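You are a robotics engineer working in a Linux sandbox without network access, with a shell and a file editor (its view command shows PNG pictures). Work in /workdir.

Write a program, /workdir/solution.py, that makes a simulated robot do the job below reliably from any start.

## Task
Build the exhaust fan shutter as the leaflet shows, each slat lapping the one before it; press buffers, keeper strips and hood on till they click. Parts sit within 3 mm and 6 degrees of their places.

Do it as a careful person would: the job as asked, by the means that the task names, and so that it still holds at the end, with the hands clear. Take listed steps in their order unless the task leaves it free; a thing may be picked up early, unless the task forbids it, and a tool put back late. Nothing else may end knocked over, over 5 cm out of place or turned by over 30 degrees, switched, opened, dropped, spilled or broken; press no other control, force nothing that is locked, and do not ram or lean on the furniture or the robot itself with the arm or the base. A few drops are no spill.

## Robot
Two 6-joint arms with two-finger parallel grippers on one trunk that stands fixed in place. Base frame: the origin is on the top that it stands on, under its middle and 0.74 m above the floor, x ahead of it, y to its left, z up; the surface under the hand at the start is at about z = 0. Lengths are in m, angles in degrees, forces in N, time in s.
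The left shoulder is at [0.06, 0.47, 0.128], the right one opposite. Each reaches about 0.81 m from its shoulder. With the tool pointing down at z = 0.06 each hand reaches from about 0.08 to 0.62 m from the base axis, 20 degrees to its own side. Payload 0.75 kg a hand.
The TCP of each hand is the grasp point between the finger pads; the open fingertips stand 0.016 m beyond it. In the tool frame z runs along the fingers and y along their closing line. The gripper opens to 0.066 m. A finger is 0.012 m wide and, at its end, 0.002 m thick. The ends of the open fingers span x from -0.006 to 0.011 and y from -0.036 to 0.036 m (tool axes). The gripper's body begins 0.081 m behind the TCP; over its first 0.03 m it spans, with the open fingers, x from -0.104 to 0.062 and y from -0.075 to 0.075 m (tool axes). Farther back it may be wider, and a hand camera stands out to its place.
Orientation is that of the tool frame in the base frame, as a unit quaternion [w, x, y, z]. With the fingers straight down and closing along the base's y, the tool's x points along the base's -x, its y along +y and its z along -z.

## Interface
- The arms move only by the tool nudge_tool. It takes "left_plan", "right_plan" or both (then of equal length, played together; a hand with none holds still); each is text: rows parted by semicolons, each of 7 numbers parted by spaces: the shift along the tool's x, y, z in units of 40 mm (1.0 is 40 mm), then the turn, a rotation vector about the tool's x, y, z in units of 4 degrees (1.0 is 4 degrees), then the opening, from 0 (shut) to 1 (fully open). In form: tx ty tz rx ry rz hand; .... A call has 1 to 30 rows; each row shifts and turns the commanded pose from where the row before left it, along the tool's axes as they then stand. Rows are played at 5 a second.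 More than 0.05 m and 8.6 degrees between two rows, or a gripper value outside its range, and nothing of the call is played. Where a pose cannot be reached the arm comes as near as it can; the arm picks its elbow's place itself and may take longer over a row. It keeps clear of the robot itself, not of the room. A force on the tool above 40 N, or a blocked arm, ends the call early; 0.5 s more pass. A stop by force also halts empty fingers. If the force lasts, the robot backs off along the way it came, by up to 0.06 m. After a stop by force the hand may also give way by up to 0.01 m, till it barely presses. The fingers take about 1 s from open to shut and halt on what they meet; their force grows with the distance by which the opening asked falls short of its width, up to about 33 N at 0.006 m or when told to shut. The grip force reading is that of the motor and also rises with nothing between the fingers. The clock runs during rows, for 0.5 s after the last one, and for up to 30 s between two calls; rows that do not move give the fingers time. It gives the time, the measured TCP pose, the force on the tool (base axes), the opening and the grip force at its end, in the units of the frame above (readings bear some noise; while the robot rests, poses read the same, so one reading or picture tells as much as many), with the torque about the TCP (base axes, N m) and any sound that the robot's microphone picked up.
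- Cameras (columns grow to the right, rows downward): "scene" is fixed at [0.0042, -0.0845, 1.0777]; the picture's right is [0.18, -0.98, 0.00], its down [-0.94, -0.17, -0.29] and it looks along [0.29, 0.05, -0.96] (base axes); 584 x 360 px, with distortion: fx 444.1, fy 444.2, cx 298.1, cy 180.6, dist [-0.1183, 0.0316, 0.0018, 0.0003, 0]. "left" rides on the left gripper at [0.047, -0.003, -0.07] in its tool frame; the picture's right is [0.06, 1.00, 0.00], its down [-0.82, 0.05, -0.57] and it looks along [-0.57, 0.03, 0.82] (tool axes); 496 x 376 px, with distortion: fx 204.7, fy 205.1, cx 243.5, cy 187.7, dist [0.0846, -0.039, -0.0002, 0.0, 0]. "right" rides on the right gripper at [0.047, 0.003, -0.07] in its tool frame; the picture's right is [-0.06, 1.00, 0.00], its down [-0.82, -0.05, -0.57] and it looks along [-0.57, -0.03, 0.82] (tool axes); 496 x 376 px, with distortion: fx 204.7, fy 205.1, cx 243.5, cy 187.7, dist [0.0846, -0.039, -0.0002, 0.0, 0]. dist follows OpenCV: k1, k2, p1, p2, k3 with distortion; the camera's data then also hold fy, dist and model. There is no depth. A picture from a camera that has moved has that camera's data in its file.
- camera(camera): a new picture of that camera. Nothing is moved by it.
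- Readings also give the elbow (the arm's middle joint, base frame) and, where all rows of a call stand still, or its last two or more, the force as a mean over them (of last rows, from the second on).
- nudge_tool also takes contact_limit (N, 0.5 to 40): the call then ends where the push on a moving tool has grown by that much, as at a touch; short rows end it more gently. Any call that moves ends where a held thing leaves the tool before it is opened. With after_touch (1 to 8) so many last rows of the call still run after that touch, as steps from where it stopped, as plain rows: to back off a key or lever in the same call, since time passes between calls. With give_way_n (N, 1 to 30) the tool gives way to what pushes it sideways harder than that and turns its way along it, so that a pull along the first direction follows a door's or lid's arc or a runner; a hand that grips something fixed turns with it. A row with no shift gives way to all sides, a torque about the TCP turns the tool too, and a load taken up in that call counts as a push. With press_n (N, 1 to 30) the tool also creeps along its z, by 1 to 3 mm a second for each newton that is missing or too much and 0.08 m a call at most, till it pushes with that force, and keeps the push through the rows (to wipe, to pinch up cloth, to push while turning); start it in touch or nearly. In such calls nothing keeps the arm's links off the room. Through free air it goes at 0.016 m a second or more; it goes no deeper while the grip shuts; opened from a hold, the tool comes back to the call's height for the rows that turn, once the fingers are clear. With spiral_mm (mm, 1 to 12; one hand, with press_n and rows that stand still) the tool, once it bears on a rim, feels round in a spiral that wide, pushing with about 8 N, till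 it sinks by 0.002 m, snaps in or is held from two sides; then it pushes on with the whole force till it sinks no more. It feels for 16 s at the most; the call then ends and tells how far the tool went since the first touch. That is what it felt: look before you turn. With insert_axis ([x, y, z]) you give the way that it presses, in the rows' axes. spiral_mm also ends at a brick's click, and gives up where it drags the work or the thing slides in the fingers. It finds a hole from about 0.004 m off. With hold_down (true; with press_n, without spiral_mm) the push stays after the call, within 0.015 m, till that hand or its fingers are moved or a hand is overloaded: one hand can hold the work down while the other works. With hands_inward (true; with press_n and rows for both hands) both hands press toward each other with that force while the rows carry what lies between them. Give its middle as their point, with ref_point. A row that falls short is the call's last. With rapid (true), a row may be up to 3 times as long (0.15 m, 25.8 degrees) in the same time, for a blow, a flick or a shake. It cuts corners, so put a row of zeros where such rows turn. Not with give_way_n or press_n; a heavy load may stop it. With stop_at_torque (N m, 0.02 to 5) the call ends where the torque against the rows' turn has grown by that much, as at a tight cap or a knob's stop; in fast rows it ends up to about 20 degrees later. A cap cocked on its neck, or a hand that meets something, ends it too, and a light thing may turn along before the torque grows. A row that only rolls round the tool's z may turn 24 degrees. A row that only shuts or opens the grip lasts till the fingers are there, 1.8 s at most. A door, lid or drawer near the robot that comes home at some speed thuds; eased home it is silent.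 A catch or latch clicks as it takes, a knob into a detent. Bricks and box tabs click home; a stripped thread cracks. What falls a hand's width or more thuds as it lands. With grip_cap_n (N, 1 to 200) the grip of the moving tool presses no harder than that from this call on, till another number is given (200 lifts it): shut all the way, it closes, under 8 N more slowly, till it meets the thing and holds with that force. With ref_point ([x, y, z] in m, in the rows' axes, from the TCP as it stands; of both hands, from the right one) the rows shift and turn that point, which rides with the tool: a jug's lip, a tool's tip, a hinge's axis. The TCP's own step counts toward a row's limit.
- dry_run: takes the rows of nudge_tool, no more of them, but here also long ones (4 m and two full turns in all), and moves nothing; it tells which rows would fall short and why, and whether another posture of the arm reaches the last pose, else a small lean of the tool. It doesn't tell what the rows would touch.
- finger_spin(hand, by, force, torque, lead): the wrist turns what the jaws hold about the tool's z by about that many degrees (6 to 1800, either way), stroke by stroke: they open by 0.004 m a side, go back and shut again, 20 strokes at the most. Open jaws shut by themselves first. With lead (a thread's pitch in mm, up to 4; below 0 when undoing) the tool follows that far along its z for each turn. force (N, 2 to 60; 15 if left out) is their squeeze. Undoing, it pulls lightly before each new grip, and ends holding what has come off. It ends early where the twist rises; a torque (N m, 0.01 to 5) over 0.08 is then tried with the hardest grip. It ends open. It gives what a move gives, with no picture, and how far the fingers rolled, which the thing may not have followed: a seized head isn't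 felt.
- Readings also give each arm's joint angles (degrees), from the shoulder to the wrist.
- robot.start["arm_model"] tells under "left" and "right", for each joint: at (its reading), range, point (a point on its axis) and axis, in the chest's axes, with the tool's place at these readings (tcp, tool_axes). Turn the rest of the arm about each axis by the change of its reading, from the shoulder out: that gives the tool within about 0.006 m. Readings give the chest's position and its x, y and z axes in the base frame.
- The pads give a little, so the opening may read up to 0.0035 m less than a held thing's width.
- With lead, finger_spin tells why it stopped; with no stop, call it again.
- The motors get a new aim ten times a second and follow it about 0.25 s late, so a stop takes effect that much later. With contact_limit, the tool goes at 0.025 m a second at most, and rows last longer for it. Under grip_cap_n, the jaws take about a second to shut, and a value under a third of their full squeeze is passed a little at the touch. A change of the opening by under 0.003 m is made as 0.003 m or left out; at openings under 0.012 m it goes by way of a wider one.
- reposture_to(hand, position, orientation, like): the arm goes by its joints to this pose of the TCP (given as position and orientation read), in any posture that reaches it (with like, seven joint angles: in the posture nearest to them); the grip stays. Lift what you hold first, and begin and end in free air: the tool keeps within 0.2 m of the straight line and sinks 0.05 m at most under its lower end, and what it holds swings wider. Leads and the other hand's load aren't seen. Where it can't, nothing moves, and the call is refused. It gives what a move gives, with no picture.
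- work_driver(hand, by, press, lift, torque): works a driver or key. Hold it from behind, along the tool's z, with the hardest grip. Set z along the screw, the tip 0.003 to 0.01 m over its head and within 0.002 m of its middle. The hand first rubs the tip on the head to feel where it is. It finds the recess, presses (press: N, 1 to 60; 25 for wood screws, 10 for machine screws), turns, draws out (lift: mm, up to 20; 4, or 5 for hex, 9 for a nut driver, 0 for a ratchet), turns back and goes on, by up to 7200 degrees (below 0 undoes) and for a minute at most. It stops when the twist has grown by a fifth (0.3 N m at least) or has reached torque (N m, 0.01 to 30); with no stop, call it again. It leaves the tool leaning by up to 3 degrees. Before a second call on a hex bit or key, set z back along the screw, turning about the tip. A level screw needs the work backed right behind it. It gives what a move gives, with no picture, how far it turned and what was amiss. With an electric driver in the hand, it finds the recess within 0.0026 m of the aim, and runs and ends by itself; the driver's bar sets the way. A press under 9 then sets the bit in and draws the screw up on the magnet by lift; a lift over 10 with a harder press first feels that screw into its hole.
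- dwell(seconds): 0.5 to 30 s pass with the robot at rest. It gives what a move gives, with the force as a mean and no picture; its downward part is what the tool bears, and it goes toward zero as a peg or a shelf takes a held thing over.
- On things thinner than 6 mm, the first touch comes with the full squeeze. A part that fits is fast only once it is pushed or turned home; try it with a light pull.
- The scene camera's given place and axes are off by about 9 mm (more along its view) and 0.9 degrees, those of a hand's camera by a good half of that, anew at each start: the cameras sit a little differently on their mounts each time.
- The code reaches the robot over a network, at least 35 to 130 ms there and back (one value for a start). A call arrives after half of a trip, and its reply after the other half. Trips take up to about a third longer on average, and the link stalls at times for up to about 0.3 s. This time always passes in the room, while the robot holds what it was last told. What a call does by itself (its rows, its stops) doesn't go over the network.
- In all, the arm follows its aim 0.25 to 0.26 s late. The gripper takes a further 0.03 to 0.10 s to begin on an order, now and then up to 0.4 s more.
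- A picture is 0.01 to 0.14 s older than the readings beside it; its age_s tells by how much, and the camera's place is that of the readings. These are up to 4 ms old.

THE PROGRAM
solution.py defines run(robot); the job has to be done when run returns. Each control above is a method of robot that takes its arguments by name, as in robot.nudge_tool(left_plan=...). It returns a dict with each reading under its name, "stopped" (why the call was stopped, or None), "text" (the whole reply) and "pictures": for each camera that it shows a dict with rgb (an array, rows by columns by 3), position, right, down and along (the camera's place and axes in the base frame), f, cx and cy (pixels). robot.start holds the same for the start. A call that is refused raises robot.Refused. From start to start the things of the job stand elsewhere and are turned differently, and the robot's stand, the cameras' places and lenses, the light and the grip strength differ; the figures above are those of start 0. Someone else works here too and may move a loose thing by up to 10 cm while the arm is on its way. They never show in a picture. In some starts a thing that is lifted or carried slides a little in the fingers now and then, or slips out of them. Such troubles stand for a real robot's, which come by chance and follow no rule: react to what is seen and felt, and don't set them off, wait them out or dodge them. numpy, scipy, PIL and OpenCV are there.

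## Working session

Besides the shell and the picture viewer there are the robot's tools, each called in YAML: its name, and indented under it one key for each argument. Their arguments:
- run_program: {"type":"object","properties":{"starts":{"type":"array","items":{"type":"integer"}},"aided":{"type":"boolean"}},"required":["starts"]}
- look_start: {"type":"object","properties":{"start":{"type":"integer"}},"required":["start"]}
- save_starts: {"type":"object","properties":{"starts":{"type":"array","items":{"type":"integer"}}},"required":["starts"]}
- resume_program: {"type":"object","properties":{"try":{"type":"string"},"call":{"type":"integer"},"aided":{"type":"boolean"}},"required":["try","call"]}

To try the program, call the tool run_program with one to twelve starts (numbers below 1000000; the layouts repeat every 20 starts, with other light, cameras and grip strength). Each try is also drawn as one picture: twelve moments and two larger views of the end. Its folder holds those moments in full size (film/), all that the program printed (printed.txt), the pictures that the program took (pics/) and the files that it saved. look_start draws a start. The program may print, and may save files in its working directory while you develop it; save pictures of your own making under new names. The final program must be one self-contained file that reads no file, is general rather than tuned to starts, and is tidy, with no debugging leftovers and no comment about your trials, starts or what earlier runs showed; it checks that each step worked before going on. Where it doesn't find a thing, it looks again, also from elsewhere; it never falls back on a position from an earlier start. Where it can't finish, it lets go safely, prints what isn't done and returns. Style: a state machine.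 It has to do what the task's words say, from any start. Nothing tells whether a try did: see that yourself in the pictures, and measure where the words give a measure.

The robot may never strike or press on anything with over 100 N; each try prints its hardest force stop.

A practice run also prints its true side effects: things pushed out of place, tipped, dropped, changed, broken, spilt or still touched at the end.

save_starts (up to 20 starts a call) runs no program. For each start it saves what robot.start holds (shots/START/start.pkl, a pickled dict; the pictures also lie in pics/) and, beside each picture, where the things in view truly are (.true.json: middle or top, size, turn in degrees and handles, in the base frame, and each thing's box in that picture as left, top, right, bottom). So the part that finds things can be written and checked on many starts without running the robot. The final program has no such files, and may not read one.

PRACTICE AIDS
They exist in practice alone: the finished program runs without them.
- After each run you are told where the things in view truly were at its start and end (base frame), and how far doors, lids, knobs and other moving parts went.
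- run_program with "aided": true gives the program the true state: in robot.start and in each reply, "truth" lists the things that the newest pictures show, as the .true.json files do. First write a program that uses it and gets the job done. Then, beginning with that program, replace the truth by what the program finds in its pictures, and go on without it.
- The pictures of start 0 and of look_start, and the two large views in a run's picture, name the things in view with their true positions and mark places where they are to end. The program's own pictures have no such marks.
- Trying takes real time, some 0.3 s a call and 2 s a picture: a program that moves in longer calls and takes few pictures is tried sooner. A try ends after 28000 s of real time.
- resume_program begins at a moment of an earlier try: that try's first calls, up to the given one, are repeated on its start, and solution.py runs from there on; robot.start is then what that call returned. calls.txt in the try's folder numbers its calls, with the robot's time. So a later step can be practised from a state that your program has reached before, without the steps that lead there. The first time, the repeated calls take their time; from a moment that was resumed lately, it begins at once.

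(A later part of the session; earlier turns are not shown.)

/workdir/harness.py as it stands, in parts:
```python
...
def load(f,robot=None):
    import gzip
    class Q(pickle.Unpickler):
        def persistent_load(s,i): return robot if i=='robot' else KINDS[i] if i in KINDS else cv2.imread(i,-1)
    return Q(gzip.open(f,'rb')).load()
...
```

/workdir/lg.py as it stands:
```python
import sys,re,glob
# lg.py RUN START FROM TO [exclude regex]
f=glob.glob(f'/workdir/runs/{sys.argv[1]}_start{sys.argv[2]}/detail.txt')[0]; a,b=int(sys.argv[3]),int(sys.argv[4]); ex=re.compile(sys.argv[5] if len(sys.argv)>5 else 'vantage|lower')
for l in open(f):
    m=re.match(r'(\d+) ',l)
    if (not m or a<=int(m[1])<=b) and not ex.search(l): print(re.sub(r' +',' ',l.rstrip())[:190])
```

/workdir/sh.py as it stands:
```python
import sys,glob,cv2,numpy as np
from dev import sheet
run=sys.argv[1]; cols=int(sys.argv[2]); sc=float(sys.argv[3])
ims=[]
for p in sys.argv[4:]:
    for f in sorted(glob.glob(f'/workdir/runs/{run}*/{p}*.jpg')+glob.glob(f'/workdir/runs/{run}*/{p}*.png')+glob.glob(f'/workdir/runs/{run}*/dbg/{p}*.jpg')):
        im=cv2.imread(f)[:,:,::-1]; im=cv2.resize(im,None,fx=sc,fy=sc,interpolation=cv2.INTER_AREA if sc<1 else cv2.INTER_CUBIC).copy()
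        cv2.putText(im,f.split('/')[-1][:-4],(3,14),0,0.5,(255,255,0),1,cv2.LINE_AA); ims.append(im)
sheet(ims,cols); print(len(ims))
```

run_program:
  starts: [1,2,3,5,6,7,8]
  aided: true

```text
start 1: the program ran to its end; ended at 1314 s after 843 calls; force stops 0; side effects: slat is still touched; picture: runs/029_start1/film.png
truly, at the start (base frame, m): shutter frame middle [0.259, 0.019, 0.022], turned -9.0 degrees; shutter slat middle [0.175, 0.256, 0.024], turned -93.0 degrees; shutter slat middle [0.239, 0.253, 0.024], turned -93.0 degrees; shutter slat middle [0.302, 0.249, 0.024], turned -93.0 degrees; shutter slat middle [0.366, 0.246, 0.024], turned -93.0 degrees; shutter slat middle [0.43, 0.243, 0.024], turned -93.0 degrees; insect screen middle [0.315, -0.205, 0.024], turned -90.0 degrees; rubber buffer middle [0.172, -0.2, 0.015], turned -166.0 degrees; rubber buffer middle [0.153, -0.253, 0.006], turned 3.0 degrees; keeper strip middle [0.275, -0.317, 0.015], turned -90.0 degrees; keeper strip middle [0.282, -0.451, 0.011], turned -15.0 degrees; rain hood middle [0.425, -0.225, 0.027], turned -90.0 degrees; leaflet middle [0.59, 0.003, 0.133], turned -88.0 degrees; trim board middle [0.3, -0.255, 0.008], turned -90.0 degrees; slat board middle [0.303, 0.249, 0.011], turned -93.0 degrees; brown plug middle [0.475, -0.268, 0.006], turned 0.0 degrees
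truly, at the end (base frame, m): shutter frame middle [0.257, 0.043, 0.022], turned 174.0 degrees; shutter slat middle [0.252, -0.008, 0.047], turned -5.0 degrees; shutter slat middle [0.261, 0.076, 0.033], turned 174.0 degrees; shutter slat middle [0.264, 0.105, 0.033], turned 174.0 degrees; shutter slat middle [0.258, 0.049, 0.033], turned 174.0 degrees; shutter slat middle [0.254, 0.021, 0.033], turned 174.0 degrees; insect screen middle [0.257, 0.042, 0.012], turned 174.0 degrees; keeper strip middle [0.275, -0.317, 0.015], turned -90.0 degrees; keeper strip middle [0.282, -0.451, 0.011], turned -15.0 degrees; rain hood middle [0.425, -0.225, 0.027], turned -90.0 degrees; trim board middle [0.3, -0.255, 0.008], turned -90.0 degrees; slat board middle [0.303, 0.249, 0.011], turned -93.0 degrees; brown lead middle [0.475, -0.395, 0.003]; brown plug middle [0.475, -0.268, 0.006], turned 0.0 degrees; leaflet middle [0.59, 0.003, 0.133], turned -88.0 degrees; yellow lead middle [0.505, -0.395, 0.003]
271 buffer, check: it is not on its seat
291 buffer, pick: something is in the fingers' way
509 slat, pick: the left arm was stopped: stopped in row 6 (left hand): the held thing left the tool; the commanded pose is now the measured one
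527 slat, insert: the left arm was stopped: stopped in row 14 (left hand): the held thing left the tool; the commanded pose is now the measured one
640 slat, insert: the left arm was stopped: stopped in row 7 (left hand): the held thing left the tool; the commanded pose is now the measured one
655 slat, pick: something is in the fingers' way
759 slat, insert: it does not go in
843 slat, insert: it does not go in
end: seated 7 calls 843 t 1313.8 real 2464 cpu 207 MB 259

start 2: the program ran to its end; ended at 1408 s after 832 calls; force stops 0; side effects: none; picture: runs/029_start2/film.png
truly, at the start (base frame, m): shutter frame middle [0.271, 0.023, 0.022], turned 96.0 degrees; shutter slat middle [0.224, 0.274, 0.024], turned -95.0 degrees; shutter slat middle [0.288, 0.269, 0.024], turned -95.0 degrees; shutter slat middle [0.352, 0.264, 0.024], turned -95.0 degrees; shutter slat middle [0.416, 0.259, 0.024], turned -95.0 degrees; shutter slat middle [0.479, 0.254, 0.024], turned -95.0 degrees; insect screen middle [0.365, -0.205, 0.024], turned -90.0 degrees; keeper strip middle [0.205, -0.323, 0.015], turned -99.0 degrees; keeper strip middle [0.325, -0.367, 0.015], turned -90.0 degrees; rain hood middle [0.475, -0.225, 0.027], turned -90.0 degrees; trim board middle [0.35, -0.255, 0.008], turned -90.0 degrees; brown plug middle [0.525, -0.268, 0.006], turned 0.0 degrees; slat board middle [0.352, 0.264, 0.011], turned -95.0 degrees; yellow plug middle [0.554, -0.268, 0.006], turned 0.0 degrees; brown lead middle [0.525, -0.395, 0.003]; yellow lead middle [0.555, -0.395, 0.003]
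truly, at the end (base frame, m): shutter frame middle [0.263, 0.039, 0.022], turned -174.0 degrees; shutter slat middle [0.263, 0.045, 0.033], turned -174.0 degrees; shutter slat middle [0.265, 0.016, 0.033], turned -174.0 degrees; shutter slat middle [0.257, 0.1, 0.033], turned -174.0 degrees; shutter slat middle [0.259, 0.073, 0.033], turned -174.0 degrees; shutter slat middle [0.267, -0.012, 0.033], turned -174.0 degrees; insect screen middle [0.263, 0.036, 0.012], turned 6.0 degrees; keeper strip middle [0.344, 0.048, 0.04], turned -174.0 degrees; keeper strip middle [0.182, 0.031, 0.04], turned 6.0 degrees; rain hood middle [0.272, -0.046, 0.052], turned -174.0 degrees; trim board middle [0.35, -0.255, 0.008], turned -90.0 degrees; slat board middle [0.352, 0.264, 0.011], turned -95.0 degrees; brown lead middle [0.525, -0.395, 0.003]; brown plug middle [0.525, -0.268, 0.006], turned 0.0 degrees; yellow lead middle [0.555, -0.395, 0.003]; yellow plug middle [0.554, -0.268, 0.006], turned 0.0 degrees
241 buffer, insert: the right arm was stopped: stopped in row 10 (right hand): the held thing left the tool; the commanded pose is now the measured one
293 buffer, find: not found
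end: seated 11 calls 832 t 1408.3 real 2246 cpu 152 MB 251

start 3: the program ran to its end; ended at 1054 s after 658 calls; force stops 0; side effects: none; picture: runs/029_start3/film.png
truly, at the start (base frame, m): shutter frame middle [0.257, 0.071, 0.022], turned 22.0 degrees; shutter slat middle [0.207, 0.293, 0.017], turned -124.0 degrees; shutter slat middle [0.305, 0.31, 0.024], turned -90.0 degrees; shutter slat middle [0.369, 0.31, 0.024], turned -90.0 degrees; shutter slat middle [0.433, 0.31, 0.024], turned -90.0 degrees; shutter slat middle [0.497, 0.31, 0.024], turned -90.0 degrees; insect screen middle [0.377, -0.162, 0.024], turned -91.0 degrees; rubber buffer middle [0.275, -0.125, 0.015], turned 150.0 degrees; rubber buffer middle [0.403, -0.326, 0.015], turned -80.0 degrees; keeper strip middle [0.335, -0.273, 0.015], turned -91.0 degrees; keeper strip middle [0.335, -0.414, 0.011], turned 16.0 degrees; rain hood middle [0.535, -0.197, 0.017], turned 178.0 degrees; slat board middle [0.37, 0.31, 0.011], turned -90.0 degrees; trim board middle [0.361, -0.211, 0.008], turned -91.0 degrees; leaflet middle [0.635, 0.075, 0.133], turned -90.0 degrees; brown plug middle [0.525, -0.218, 0.006], turned 0.0 degrees
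truly, at the end (base frame, m): shutter frame middle [0.271, 0.04, 0.022], turned 180.0 degrees; shutter slat middle [0.271, 0.018, 0.033], turned 180.0 degrees; shutter slat middle [0.271, 0.074, 0.033], turned 180.0 degrees; shutter slat middle [0.272, 0.045, 0.033], turned 180.0 degrees; shutter slat middle [0.273, 0.102, 0.033], turned 180.0 degrees; shutter slat middle [0.272, -0.011, 0.033], turned 180.0 degrees; insect screen middle [0.271, 0.037, 0.012], turned 180.0 degrees; keeper strip middle [0.19, 0.041, 0.04], turned -1.0 degrees; keeper strip middle [0.352, 0.04, 0.04], turned 179.0 degrees; rain hood middle [0.271, -0.046, 0.052], turned 180.0 degrees; slat board middle [0.37, 0.31, 0.011], turned -90.0 degrees; trim board middle [0.361, -0.211, 0.008], turned -91.0 degrees; brown lead middle [0.525, -0.345, 0.003]; brown plug middle [0.526, -0.218, 0.006], turned 0.0 degrees; brown plug middle [0.526, -0.472, 0.006], turned 0.0 degrees; yellow lead middle [0.555, -0.345, 0.003]
end: seated 11 calls 658 t 1053.8 real 1715 cpu 127 MB 259

start 5: the program ran to its end; ended at 931 s after 593 calls; force stops 0; side effects: none; picture: runs/029_start5/film.png
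truly, at the start (base frame, m): shutter frame middle [0.347, 0.02, 0.022], turned -100.0 degrees; shutter slat middle [0.192, 0.26, 0.024], turned -90.0 degrees; shutter slat middle [0.256, 0.26, 0.024], turned -90.0 degrees; shutter slat middle [0.32, 0.26, 0.024], turned -90.0 degrees; shutter slat middle [0.384, 0.26, 0.024], turned -90.0 degrees; shutter slat middle [0.448, 0.26, 0.024], turned -90.0 degrees; insect screen middle [0.316, -0.219, 0.024], turned -89.0 degrees; rubber buffer middle [0.199, -0.156, 0.015], turned 84.0 degrees; keeper strip middle [0.279, -0.332, 0.015], turned -89.0 degrees; keeper strip middle [0.28, -0.382, 0.015], turned -89.0 degrees; rain hood middle [0.427, -0.236, 0.027], turned -89.0 degrees; slat board middle [0.32, 0.26, 0.011], turned -90.0 degrees; leaflet middle [0.593, 0.029, 0.133], turned -90.0 degrees; trim board middle [0.303, -0.269, 0.008], turned -89.0 degrees; brown plug middle [0.475, -0.268, 0.006], turned 0.0 degrees; yellow plug middle [0.504, -0.268, 0.006], turned 0.0 degrees
truly, at the end (base frame, m): shutter frame middle [0.276, 0.047, 0.022], turned 180.0 degrees; shutter slat middle [0.276, 0.024, 0.033], turned 180.0 degrees; shutter slat middle [0.276, 0.052, 0.033], turned 180.0 degrees; shutter slat middle [0.276, 0.108, 0.033], turned 180.0 degrees; shutter slat middle [0.277, 0.08, 0.033], turned 180.0 degrees; shutter slat middle [0.277, -0.004, 0.033], turned 180.0 degrees; insect screen middle [0.277, 0.045, 0.012], turned 179.0 degrees; keeper strip middle [0.357, 0.046, 0.04], turned 0.0 degrees; keeper strip middle [0.195, 0.047, 0.04], turned 0.0 degrees; rain hood middle [0.275, -0.039, 0.052], turned 179.0 degrees; trim board middle [0.303, -0.269, 0.008], turned -89.0 degrees;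 slat board middle [0.32, 0.26, 0.011], turned -90.0 degrees; brown lead middle [0.475, -0.395, 0.003]; brown plug middle [0.475, -0.268, 0.006], turned 0.0 degrees; yellow lead middle [0.505, -0.395, 0.003]; yellow plug middle [0.504, -0.268, 0.006], turned 0.0 degrees
211 buffer, find: not found
end: seated 11 calls 593 t 930.6 real 1548 cpu 112 MB 255

start 6: the program ran to its end; ended at 1359 s after 822 calls; force stops 0; side effects: none; picture: runs/029_start6/film.png
truly, at the start (base frame, m): shutter frame middle [0.279, 0.045, 0.022], turned -89.0 degrees; shutter slat middle [0.17, 0.264, 0.024], turned -86.0 degrees; shutter slat middle [0.234, 0.268, 0.024], turned -86.0 degrees; shutter slat middle [0.297, 0.272, 0.024], turned -86.0 degrees; shutter slat middle [0.361, 0.277, 0.024], turned -86.0 degrees; shutter slat middle [0.425, 0.281, 0.024], turned -86.0 degrees; insect screen middle [0.309, -0.175, 0.023], turned 84.0 degrees; keeper strip middle [0.275, -0.317, 0.015], turned -90.0 degrees; keeper strip middle [0.275, -0.367, 0.015], turned -90.0 degrees; rain hood middle [0.488, -0.247, 0.018], turned 170.0 degrees; brown plug middle [0.475, -0.268, 0.006], turned 0.0 degrees; trim board middle [0.3, -0.255, 0.008], turned -90.0 degrees; yellow plug middle [0.504, -0.268, 0.006], turned 0.0 degrees; brown lead middle [0.475, -0.395, 0.003]; yellow lead middle [0.505, -0.395, 0.003]; slat board middle [0.298, 0.272, 0.011], turned -86.0 degrees
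truly, at the end (base frame, m): shutter frame middle [0.272, 0.043, 0.022], turned -175.0 degrees; shutter slat middle [0.274, 0.021, 0.033], turned -175.0 degrees; shutter slat middle [0.268, 0.077, 0.033], turned -175.0 degrees; shutter slat middle [0.27, 0.049, 0.033], turned -175.0 degrees; shutter slat middle [0.265, 0.105, 0.033], turned -175.0 degrees; shutter slat middle [0.277, -0.008, 0.033], turned -175.0 degrees; insect screen middle [0.273, 0.041, 0.012], turned -175.0 degrees; keeper strip middle [0.352, 0.051, 0.04], turned 5.0 degrees; keeper strip middle [0.191, 0.036, 0.04], turned 5.0 degrees; rain hood middle [0.279, -0.042, 0.052], turned -175.0 degrees; slat board middle [0.297, 0.272, 0.011], turned -86.0 degrees; trim board middle [0.3, -0.255, 0.008], turned -90.0 degrees; brown lead middle [0.474, -0.395, 0.003]; brown plug middle [0.474, -0.268, 0.006], turned 0.0 degrees; yellow lead middle [0.505, -0.395, 0.003]; yellow plug middle [0.504, -0.268, 0.006], turned 0.0 degrees
654 hood, hand_over: the right arm was stopped: stopped in row 10 (right hand): the held thing left the tool; the commanded pose is now the measured one
end: seated 11 calls 822 t 1359.1 real 2315 cpu 176 MB 250

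start 7: the program ran to its end; ended at 932 s after 598 calls; force stops 0; side effects: none; picture: runs/029_start7/film.png
truly, at the start (base frame, m): shutter frame middle [0.285, 0.072, 0.022], turned -101.0 degrees; shutter slat middle [0.198, 0.308, 0.024], turned -92.0 degrees; shutter slat middle [0.262, 0.306, 0.024], turned -92.0 degrees; shutter slat middle [0.326, 0.305, 0.024], turned -92.0 degrees; shutter slat middle [0.39, 0.303, 0.024], turned -92.0 degrees; shutter slat middle [0.454, 0.301, 0.024], turned -92.0 degrees; insect screen middle [0.365, -0.155, 0.024], turned -90.0 degrees; rubber buffer middle [0.263, -0.091, 0.015], turned -37.0 degrees; keeper strip middle [0.263, -0.416, 0.006], turned -58.0 degrees; keeper strip middle [0.254, -0.315, 0.015], turned -84.0 degrees; rain hood middle [0.475, -0.175, 0.027], turned -90.0 degrees; trim board middle [0.35, -0.205, 0.008], turned -90.0 degrees; brown plug middle [0.525, -0.218, 0.006], turned 0.0 degrees; slat board middle [0.326, 0.305, 0.011], turned -92.0 degrees; yellow plug middle [0.554, -0.218, 0.006], turned 0.0 degrees; brown lead middle [0.525, -0.345, 0.003]
truly, at the end (base frame, m): shutter frame middle [0.28, 0.044, 0.022], turned 180.0 degrees; shutter slat middle [0.28, 0.021, 0.033], turned 179.0 degrees; shutter slat middle [0.279, 0.049, 0.033], turned 179.0 degrees; shutter slat middle [0.281, 0.077, 0.033], turned 180.0 degrees; shutter slat middle [0.28, 0.105, 0.033], turned 179.0 degrees; shutter slat middle [0.281, -0.007, 0.033], turned 179.0 degrees; insect screen middle [0.28, 0.043, 0.012], turned -1.0 degrees; keeper strip middle [0.361, 0.043, 0.04], turned 180.0 degrees; keeper strip middle [0.199, 0.044, 0.04], turned 180.0 degrees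; rain hood middle [0.279, -0.042, 0.052], turned 180.0 degrees; slat board middle [0.326, 0.305, 0.011], turned -92.0 degrees; trim board middle [0.35, -0.205, 0.008], turned -90.0 degrees; brown lead middle [0.525, -0.345, 0.003]; brown plug middle [0.525, -0.218, 0.006], turned 0.0 degrees; brown plug middle [0.525, -0.472, 0.006], turned 0.0 degrees; yellow lead middle [0.555, -0.345, 0.003]
end: seated 11 calls 598 t 931.7 real 1485 cpu 112 MB 258

start 8: the program ran to its end; ended at 1103 s after 664 calls; force stops 0; side effects: none; picture: runs/029_start8/film.png
truly, at the start (base frame, m): shutter frame middle [0.306, 0.036, 0.022], turned -88.0 degrees; shutter slat middle [0.184, 0.26, 0.024], turned -86.0 degrees; shutter slat middle [0.248, 0.265, 0.024], turned -86.0 degrees; shutter slat middle [0.312, 0.27, 0.024], turned -86.0 degrees; shutter slat middle [0.376, 0.274, 0.024], turned -86.0 degrees; shutter slat middle [0.44, 0.279, 0.024], turned -86.0 degrees; insect screen middle [0.297, -0.182, 0.024], turned -18.0 degrees; rubber buffer middle [0.162, -0.329, 0.015], turned -76.0 degrees; keeper strip middle [0.275, -0.317, 0.015], turned -90.0 degrees; keeper strip middle [0.244, -0.395, 0.014], turned -106.0 degrees; rain hood middle [0.456, -0.256, 0.011], turned 90.0 degrees; trim board middle [0.3, -0.255, 0.008], turned -90.0 degrees; slat board middle [0.313, 0.27, 0.011], turned -86.0 degrees; brown plug middle [0.477, -0.268, 0.006], turned -1.0 degrees; yellow plug middle [0.504, -0.268, 0.006], turned 0.0 degrees; brown lead middle [0.475, -0.395, 0.003]
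truly, at the end (base frame, m): shutter frame middle [0.28, 0.043, 0.022], turned 180.0 degrees; shutter slat middle [0.281, 0.049, 0.033], turned 180.0 degrees; shutter slat middle [0.281, 0.076, 0.033], turned 180.0 degrees; shutter slat middle [0.28, 0.105, 0.033], turned 180.0 degrees; shutter slat middle [0.279, 0.021, 0.033], turned 180.0 degrees; shutter slat middle [0.281, -0.007, 0.033], turned 180.0 degrees; insect screen middle [0.28, 0.043, 0.012], turned 180.0 degrees; keeper strip middle [0.199, 0.044, 0.04], turned -1.0 degrees; keeper strip middle [0.361, 0.043, 0.04], turned 179.0 degrees; rain hood middle [0.279, -0.043, 0.052], turned 179.0 degrees; slat board middle [0.313, 0.27, 0.011], turned -86.0 degrees; trim board middle [0.3, -0.255, 0.008], turned -90.0 degrees; brown lead middle [0.475, -0.395, 0.003]; brown plug middle [0.478, -0.268, 0.006], turned -1.0 degrees; yellow lead middle [0.505, -0.395, 0.003]; yellow plug middle [0.504, -0.268, 0.006], turned 0.0 degrees
579 hood, hand_over: the left arm was stopped: stopped in row 2 (left hand): the arm was blocked (hand on the other arm); the commanded pose is now the measured one
591 hood, hand_over: the fingers did not close on it as they should
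end: seated 11 calls 664 t 1103.2 real 1818 cpu 121 MB 252
```

```bash
cd /workdir && python lg.py 029 1 495 780 'vantage|lower|sight frame' | cut -c1-170 | head -170
```

```text
496 seated W0.91 m0.91 w0.84 c1.00 s1.4 n273 [-0.3 -0.1 -0.9 1.2 0.4 -0. ]
496 check [[0.4, -0.0, -0.5], [0.4, 0.1, -2.0]] 1.26 False
496 STATE next_part slat 7 t=803.6 real=1442
496 STATE find slat 7 t=803.6 real=1442
496 leads [(0.82, [0.185, 0.254]), (0.79, [0.437, -0.229]), (0.42, [0.431, -0.184]), (0.39, [0.287, -0.322]), (0.3, [0.257, -0.319])]
498 examine slat 0.831 84 [51. 83. 64. 58.] W0.84 m0.88 w0.79 c0.84 s1.3 n298
500 examine slat 0.771 84 [61. 87. 61. 59.] W0.94 m0.95 w0.91 c0.99 s1.6 n298
500 sight slat W0.84 m0.87 w0.78 c0.84 s0.7 n298 [-0.4 -0.2 0.4 -0.4 -0.1 0.1]
500 check [[4.8, -189.4, -7.6], [173.9, -349.1, -8.5]] 4.32 False
500 STATE pick slat 7 t=817.7 real=1464
500 pick left 0.711 -1 0.028 0 0 0.013
502 sight slat W0.93 m0.93 w0.90 c0.97 s0.7 n376 [ 0.1 -0.1 -0.1 -0.1 -0.4 -0. ]
508 grip 35.8 36.8
509 ! stopped in row 6 (left hand): the held thing left the tool; the commanded pose is now the measured one stopped in row 6 (left hand): the held thing left the tool; t
509 PRINT slat, pick: the left arm was stopped: stopped in row 6 (left hand): the held thing left the tool; the commanded pose is now the measured one
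509 STATE recover slat 7 t=833.6 real=1487
511 STATE find slat 7 t=836.4 real=1490
511 leads [(0.79, [0.437, -0.229]), (0.42, [0.431, -0.184]), (0.39, [0.287, -0.322]), (0.3, [0.257, -0.319])]
513 examine slat 0.836 84 [48. 81. 61. 57.] W0.84 m0.87 w0.77 c0.84 s1.1 n303
515 examine slat 0.778 84 [63. 86. 60. 63.] W0.93 m0.94 w0.88 c1.00 s1.2 n303
515 sight slat W0.82 m0.86 w0.73 c0.84 s0.9 n303 [-0.4 0.4 0.3 -0.4 0.9 0.2]
515 check [[6.9, -191.0, -7.6], [172.2, -350.9, -8.3]] 4.24 False
515 STATE pick slat 7 t=847.8 real=1509
515 pick left 1.47 1 0.028 10 0 0.013
517 sight slat W0.90 m0.89 w0.84 c0.98 s0.5 n370 [ 0.4 0. -0.1 0. -0.2 -0.1]
524 grip 35.8 36.8
526 held W0.90 m0.89 w0.82 c0.99 s0.6 n400 [ 0.7 -0.3 0.7 0.1 -0.4 -0.7]
526 STATE route slat 7 t=860.5 real=1530
526 route 1.13 12.1
526 STATE insert slat 7 t=860.5 real=1530
527 ! stopped in row 14 (left hand): the held thing left the tool; the commanded pose is now the measured one stopped in row 14 (left hand): the held thing left the tool;
527 PRINT slat, insert: the left arm was stopped: stopped in row 14 (left hand): the held thing left the tool; the commanded pose is now the measured one
527 STATE recover slat 7 t=864.1 real=1537
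529 STATE find slat 7 t=866.9 real=1540
529 leads [(0.79, [0.437, -0.229]), (0.42, [0.431, -0.184]), (0.39, [0.287, -0.322]), (0.3, [0.257, -0.319])]
531 examine slat 0.378 48 [58. 82. 72. 43.] W0.89 m0.93 w0.84 c0.96 s3.1 n331
533 examine slat 0.361 48 [52. 77. 66. 37.] W0.84 m0.88 w0.78 c0.91 s3.1 n309
535 examine slat 0.406 48 [55. 72. 53. 51.] W0.82 m0.85 w0.82 c0.88 s3.3 n250
535 sight slat W0.87 m0.89 w0.79 c0.92 s0.4 n308 [ 0.2 0.1 0. 0.2 0.1 -0.1]
535 sight slat W0.83 m0.83 w0.79 c0.86 s0.9 n251 [-0.3 0.3 -0.6 -0.1 -0.2 0. ]
535 check [[10.0, -102.6, 27.1], [79.6, -230.3, -6.2]] 21.5 False
535 STATE pick slat 7 t=883.2 real=1569
535 pick left 1.13 -1 0.028 -10 0 0.013
538 sight slat W0.96 m0.96 w0.92 c0.98 s0.5 n311 [-0. -0.1 0.3 -0.2 0.1 -0. ]
555 grip 37.2 38.4
557 held W0.88 m0.87 w0.79 c0.99 s0.7 n411 [-0.3 -0. 1.1 -8.4 -9.2 3.1]
557 STATE route slat 7 t=912.2 real=1608
557 route inf 13.3
557 STATE set_down slat 7 t=912.2 real=1608
557 parking 1.38 [[-0.87 0.5 -0.05 0.27] [ 0.5 0.86 -0.09 0.27] [ 0. -0.1 -0.99 0.03] [ 0. 0. 0. 1. ]]
566 STATE find slat 7 t=929.1 real=1634
566 leads [(0.79, [0.437, -0.229]), (0.42, [0.431, -0.184]), (0.39, [0.287, -0.322]), (0.3, [0.257, -0.319])]
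568 examine slat 0.87 150 [51. 90. 66. 51.] W0.90 m0.91 w0.83 c1.00 s2.2 n305
570 examine slat 0.925 150 [62. 85. 70. 57.] W0.93 m0.94 w0.89 c0.98 s1.9 n285
570 sight slat W0.94 m0.94 w0.90 c0.98 s0.9 n286 [ 0.2 -0.1 0.1 -0.4 0.2 0.3]
570 check [[-160.6, -261.8, -16.0], [144.9, -326.9, -1.7]] 5.36 False
570 STATE pick slat 7 t=941.1 real=1651
570 pick left 0.525 -1 0.028 0 0 0.013
572 sight slat W0.92 m0.92 w0.89 c0.97 s0.6 n326 [ 0.2 -0. -0.2 -0.1 -0.1 0.1]
584 grip 36.8 38
586 held W0.92 m0.92 w0.84 c0.99 s0.3 n383 [ 0.3 -0.1 0.3 6.2 -4.2 -0.7]
586 STATE route slat 7 t=958.0 real=1673
586 route inf 12.9
586 STATE set_down slat 7 t=958.0 real=1673
586 parking 0.574 [[-1. 0. 0. 0.27] [ 0. 0.99 -0.1 0.26] [ 0. -0.1 -0.99 0.04] [ 0. 0. 0. 1. ]]
599 STATE find slat 7 t=975.4 real=1699
599 leads [(0.79, [0.437, -0.229]), (0.42, [0.431, -0.184]), (0.39, [0.287, -0.322]), (0.3, [0.257, -0.319])]
601 examine slat 0.911 0 [93. 53. 49. 76.] W0.93 m0.94 w0.88 c0.99 s1.2 n294
603 examine slat 0.936 0 [87. 66. 52. 73.] W0.95 m0.96 w0.91 c0.97 s0.8 n291
603 sight slat W0.96 m0.97 w0.93 c0.98 s0.8 n293 [-0.1 0.5 0.5 -0.4 -0.6 -0.2]
603 check [[-159.1, -308.0, -15.3], [159.5, -286.6, -15.7]] 2.96 False
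603 STATE pick slat 7 t=987.4 real=1718
603 pick left 0.362 -1 0.028 0 0 0.013
605 sight slat W0.95 m0.95 w0.92 c0.97 s0.8 n367 [ 0.2 0.1 0.1 -0.6 -0.1 -0. ]
612 grip 36.6 37.8
614 held W0.93 m0.93 w0.85 c1.00 s0.4 n402 [ 0.4 -0. 0.4 6.1 -0.3 -0.2]
614 STATE route slat 7 t=999.7 real=1739
614 route inf 12.6
614 STATE set_down slat 7 t=999.7 real=1739
614 parking 0.38 [[-1. 0. 0. 0.24] [ 0. 0.99 -0.1 0.21] [ 0. -0.1 -0.99 0.03] [ 0. 0. 0. 1. ]]
623 STATE find slat 7 t=1012.8 real=1760
623 leads [(0.79, [0.437, -0.229]), (0.42, [0.431, -0.184]), (0.39, [0.287, -0.322]), (0.3, [0.257, -0.319])]
625 examine slat 0.744 174 [33. 88. 33. 47.] W0.88 m0.94 w0.92 c0.87 s3.7 n244
627 examine slat 0.816 174 [48. 75. 50. 62.] W0.82 m0.89 w0.83 c0.80 s3.7 n294
627 sight slat W0.85 m0.89 w0.82 c0.79 s1.1 n295 [-0.4 -0.6 1. -0.3 -0.3 -0.1]
627 check [[-140.5, -252.8, -16.1], [179.2, -243.5, -15.3]] 25.1 False
627 STATE pick slat 7 t=1025.3 real=1781
627 pick left 3.57 -1 0.028 0 22 0.007
629 sight slat W0.89 m0.90 w0.82 c0.96 s1.5 n375 [ 0.3 -0.2 0.4 -0.6 -0.5 -0.2]
637 grip 35.8 36.9
639 held W0.90 m0.90 w0.82 c1.00 s0.7 n392 [ 0.9 0.3 -0.2 0.1 -0.1 0.8]
639 STATE route slat 7 t=1040.4 real=1801
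639 route 0.363 12
639 STATE insert slat 7 t=1040.4 real=1801
640 ! stopped in row 7 (left hand): the held thing left the tool; the commanded pose is now the measured one stopped in row 7 (left hand): the held thing left the tool; t
640 PRINT slat, insert: the left arm was stopped: stopped in row 7 (left hand): the held thing left the tool; the commanded pose is now the measured one
640 STATE recover slat 7 t=1042.7 real=1804
642 STATE find slat 7 t=1045.5 real=1807
642 leads [(0.79, [0.437, -0.229]), (0.42, [0.431, -0.184]), (0.39, [0.287, -0.322]), (0.3, [0.257, -0.319])]
644 examine slat 0.827 120 [73. 68. 66. 61.] W0.80 m0.82 w0.70 c0.96 s3.4 n257
646 examine slat 0.774 120 [74. 61. 57. 71.] W0.80 m0.82 w0.75 c0.95 s3.5 n301
648 examine slat 0.789 120 [72. 61. 62. 51.] W0.77 m0.79 w0.65 c0.97 s3.5 n286
648 sight slat W0.73 m0.77 w0.62 c0.95 s4.4 n267 [-0.5 0.7 -5.2 -1.3 -1.1 -0.3]
648 sight slat W0.70 m0.75 w0.61 c0.90 s4.6 n285 [ 0.1 0.4 -4.1 -3.6 -1.2 -1.4]
648 check [[-25.6, -283.2, -10.6], [38.8, -154.9, -8.1]] 16.8 False
648 STATE pick slat 7 t=1061.4 real=1830
648 pick left 2.18 1 0.028 10 -22 0.013
650 sight slat W0.70 m0.71 w0.57 c0.88 s2.6 n360 [-0.5 0.2 -2.7 -1.3 -0.9 -0.5]
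655 PRINT slat, pick: something is in the fingers' way
655 STATE recover slat 7 t=1071.4 real=1844
657 STATE find slat 7 t=1074.2 real=1850
657 leads [(0.79, [0.437, -0.229]), (0.42, [0.431, -0.184]), (0.39, [0.287, -0.322]), (0.3, [0.257, -0.319])]
659 examine slat 0.812 120 [67. 61. 59. 49.] W0.75 m0.76 w0.72 c0.92 s4.2 n294
661 examine slat 0.743 120 [80. 61. 62. 66.] W0.80 m0.81 w0.73 c0.92 s2.5 n296
663 examine slat 0.821 120 [69. 57. 50. 58.] W0.79 m0.81 w0.71 c1.00 s4.3 n263
663 sight slat W0.75 m0.74 w0.66 c0.99 s3.6 n271 [ 0.5 -0.4 -1. 0.5 -2.9 -0. ]
663 sight slat W0.75 m0.72 w0.65 c0.95 s2.0 n303 [-0.4 0. -0.6 1. -1.3 0.3]
663 check [[-26.2, -283.8, -17.5], [40.6, -154.3, -5.9]] 14.3 False
663 STATE pick slat 7 t=1091.0 real=1875
663 pick left 2.47 -1 0.028 0 22 0.013
666 sight slat W0.65 m0.68 w0.54 c0.76 s2.3 n331 [-0.4 0.1 -0.3 1.2 -1.4 0.4]
676 grip 36 37.7
678 held W0.66 m0.66 w0.51 c0.86 s1.9 n386 [-1.2 -2.2 -0.2 0.2 -2.3 1.2]
678 STATE route slat 7 t=1117.6 real=1903
678 route 0.0419 12.4
678 STATE insert slat 7 t=1117.6 real=1903
680 held W0.68 m0.68 w0.52 c0.85 s0.4 n385 [ 0.2 0.5 -0. 0.4 0.1 -0.4]
680 off [[-1.1, -1.5, 33.3], [-1.1, -0.4, 32.2]]
684 held W0.68 m0.68 w0.53 c0.84 s1.0 n385 [-0.1 0.1 0.2 0.9 -0.3 -0.2]
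684 off [[0.4, -0.3, 9.5], [0.4, 0.2, 10.2]]
691 held W0.70 m0.70 w0.54 c0.85 s0.6 n381 [ 0.1 0.2 0.4 1.4 -0.5 -0.2]
691 off [[-0.9, 0.5, 4.0], [-0.9, 0.3, 4.8]]
695 held W0.68 m0.69 w0.53 c0.84 s1.0 n381 [ 0. -0.3 0.6 0.7 -0.3 0.2]
695 off [[-0.8, 0.4, 8.9], [-0.8, -0.1, 9.9]]
703 held W0.70 m0.70 w0.54 c0.85 s0.4 n374 [ 0.1 0.3 0. 0.8 -0.6 -0.3]
703 off [[-0.0, -0.4, 4.9], [-0.0, -0.0, 7.1]]
712 held W0.69 m0.71 w0.52 c0.81 s0.6 n375 [-0. -0.1 -0.3 -0.5 -0. 0.1]
712 off [[0.7, 1.1, 9.1], [0.7, 1.5, 8.2]]
715 held W0.68 m0.69 w0.51 c0.85 s1.3 n382 [-0.1 -0.2 1.1 -2.5 1.8 0.2]
715 off [[0.7, 1.5, 10.3], [0.7, 1.9, 6.2]]
718 held W0.64 m0.63 w0.46 c0.84 s0.3 n384 [ 0. 0.1 0.1 0.3 0. -0. ]
718 off [[-0.9, -1.1, 9.7], [-0.9, -1.2, 9.6]]
723 held W0.68 m0.68 w0.50 c0.86 s1.0 n386 [ 0.2 0.5 -1. 1.7 -0.7 -0.5]
723 off [[-1.1, -1.0, 3.5], [-1.1, 0.6, 4.9]]
728 held W0.69 m0.69 w0.55 c0.84 s0.5 n385 [-0. 0.1 -0.3 -0.4 0.3 -0.1]
728 off [[0.4, -1.4, 10.5], [0.4, -0.7, 9.6]]
735 held W0.67 m0.67 w0.52 c0.82 s0.2 n382 [-0.1 -0.1 -0.1 0. -0.5 -0. ]
735 off [[0.3, 0.3, 5.4], [0.3, -0.1, 6.4]]
744 held W0.70 m0.70 w0.55 c0.84 s0.4 n381 [ 0.1 -0.1 0.2 0.3 -0.2 0. ]
744 off [[1.1, -0.1, 8.2], [1.1, -0.2, 7.4]]
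751 held W0.68 m0.68 w0.54 c0.82 s0.2 n379 [ 0. -0.1 0.1 0. -0.2 0.1]
751 off [[-0.6, -0.3, 9.8], [-0.6, 0.3, 10.3]]
753 held W0.68 m0.69 w0.53 c0.83 s0.2 n380 [ 0. 0. 0.1 -0.1 -0.1 0. ]
753 off [[-0.4, 0.8, 9.5], [-0.4, 1.3, 10.3]]
758 held W0.68 m0.67 w0.52 c0.85 s0.4 n382 [-0.1 0.4 -0.3 0. 0.1 -0.3]
758 off [[0.1, 0.3, 4.0], [0.1, 1.2, 4.7]]
759 PRINT slat, insert: it does not go in
759 STATE recover slat 7 t=1214.7 real=2164
761 STATE route slat 7 t=1217.5 real=2168
761 route 0.906 12.7
761 STATE insert slat 7 t=1217.5 real=2168
763 held W0.67 m0.68 w0.49 c0.82 s0.5 n375 [-0. -0.5 -0.1 -0.8 -0.1 0.4]
763 off [[0.4, 0.3, 33.7], [0.4, -0.9, 34.1]]
766 held W0.68 m0.67 w0.54 c0.84 s0.2 n374 [ 0. 0. 0.1 -0.1 -0.1 -0.1]
766 off [[-0.2, -0.3, 10.5], [-0.2, -0.5, 10.7]]
769 held W0.68 m0.68 w0.54 c0.84 s0.6 n378 [-0.1 0.4 -0.1 1.2 -0.2 -0.4]
769 off [[-0.4, -0.2, 4.3], [-0.4, 0.3, 5.4]]
773 held W0.70 m0.70 w0.56 c0.83 s0.6 n373 [ 0.2 -0.1 0.3 0. -0.5 0.2]
773 off [[-0.7, 0.7, 9.5], [-0.7, -0.5, 11.3]]
779 held W0.67 m0.68 w0.45 c0.84 s0.4 n375 [-0.1 0.1 -0.5 0.3 -0.3 -0.2]
```

View /workdir/runs/029_start1/film.png

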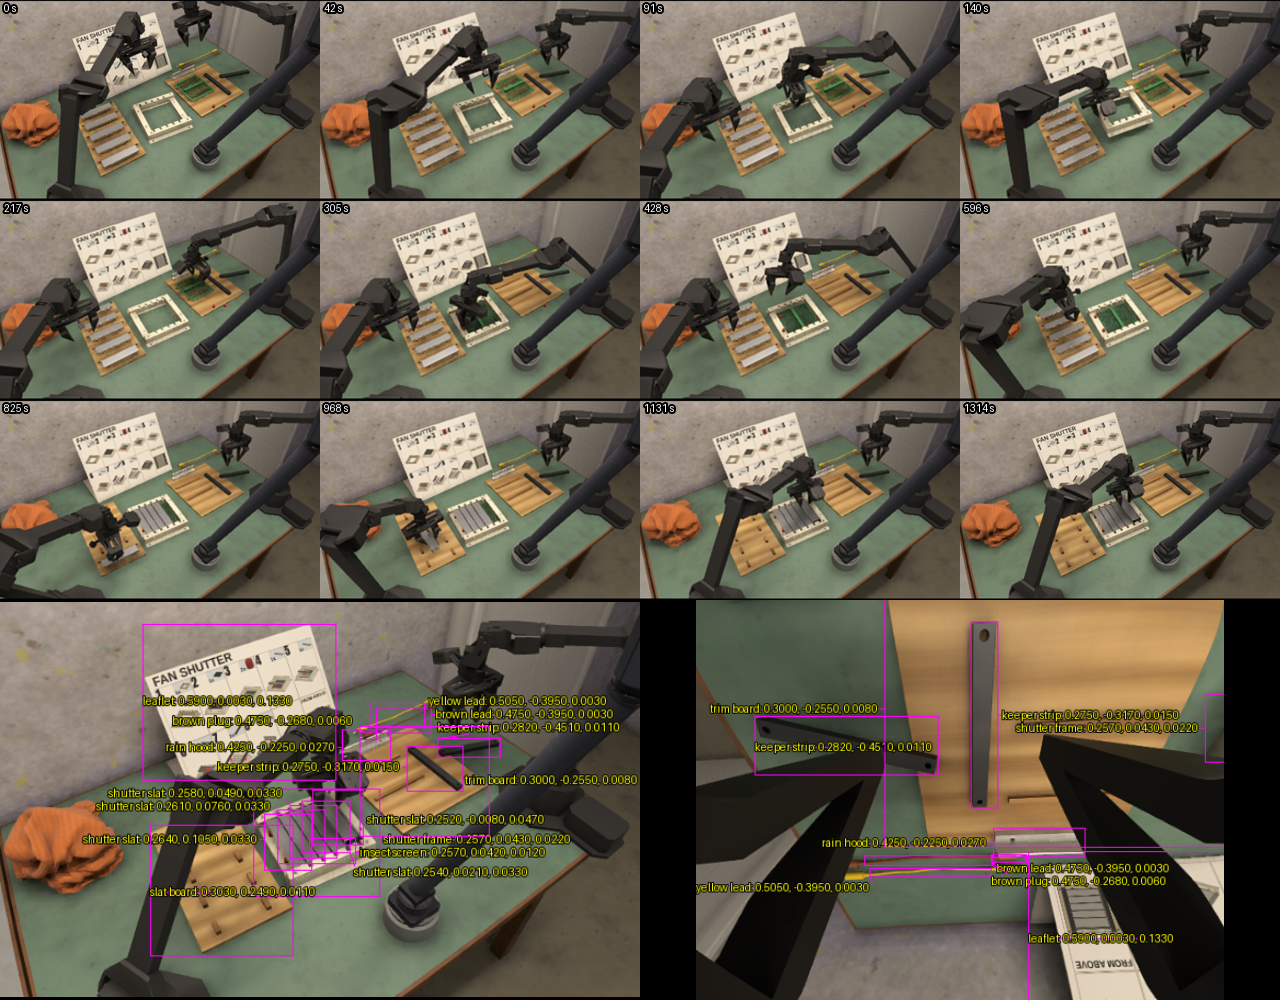

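```bash
cd /workdir && python sh.py 029_start1 3 0.55 0644 0646 0648_*examine 0650 0659 0661 0663_*examine 0666 0678 && python - <<'EOF'
import pickle
m=pickle.load(open('/workdir/runs/029_start1/moves.pkl','rb'))
print(len(m))
EOF
ls runs/029_start1 runs/029_start1/pics | head -30
```

```text
9
663
runs/029_start1:
calls.txt
ck
dbg
detail.txt
film
film.png
moves.pkl
pics
printed.txt
solution.py

runs/029_start1/pics:
000_left.json
000_left.png
000_right.json
000_right.png
000_scene.json
000_scene.png
004_right.json
004_right.png
006_right.json
006_right.png
008_right.json
008_right.png
011_right.json
011_right.png
013_right.json
013_right.png
017_left.json
```

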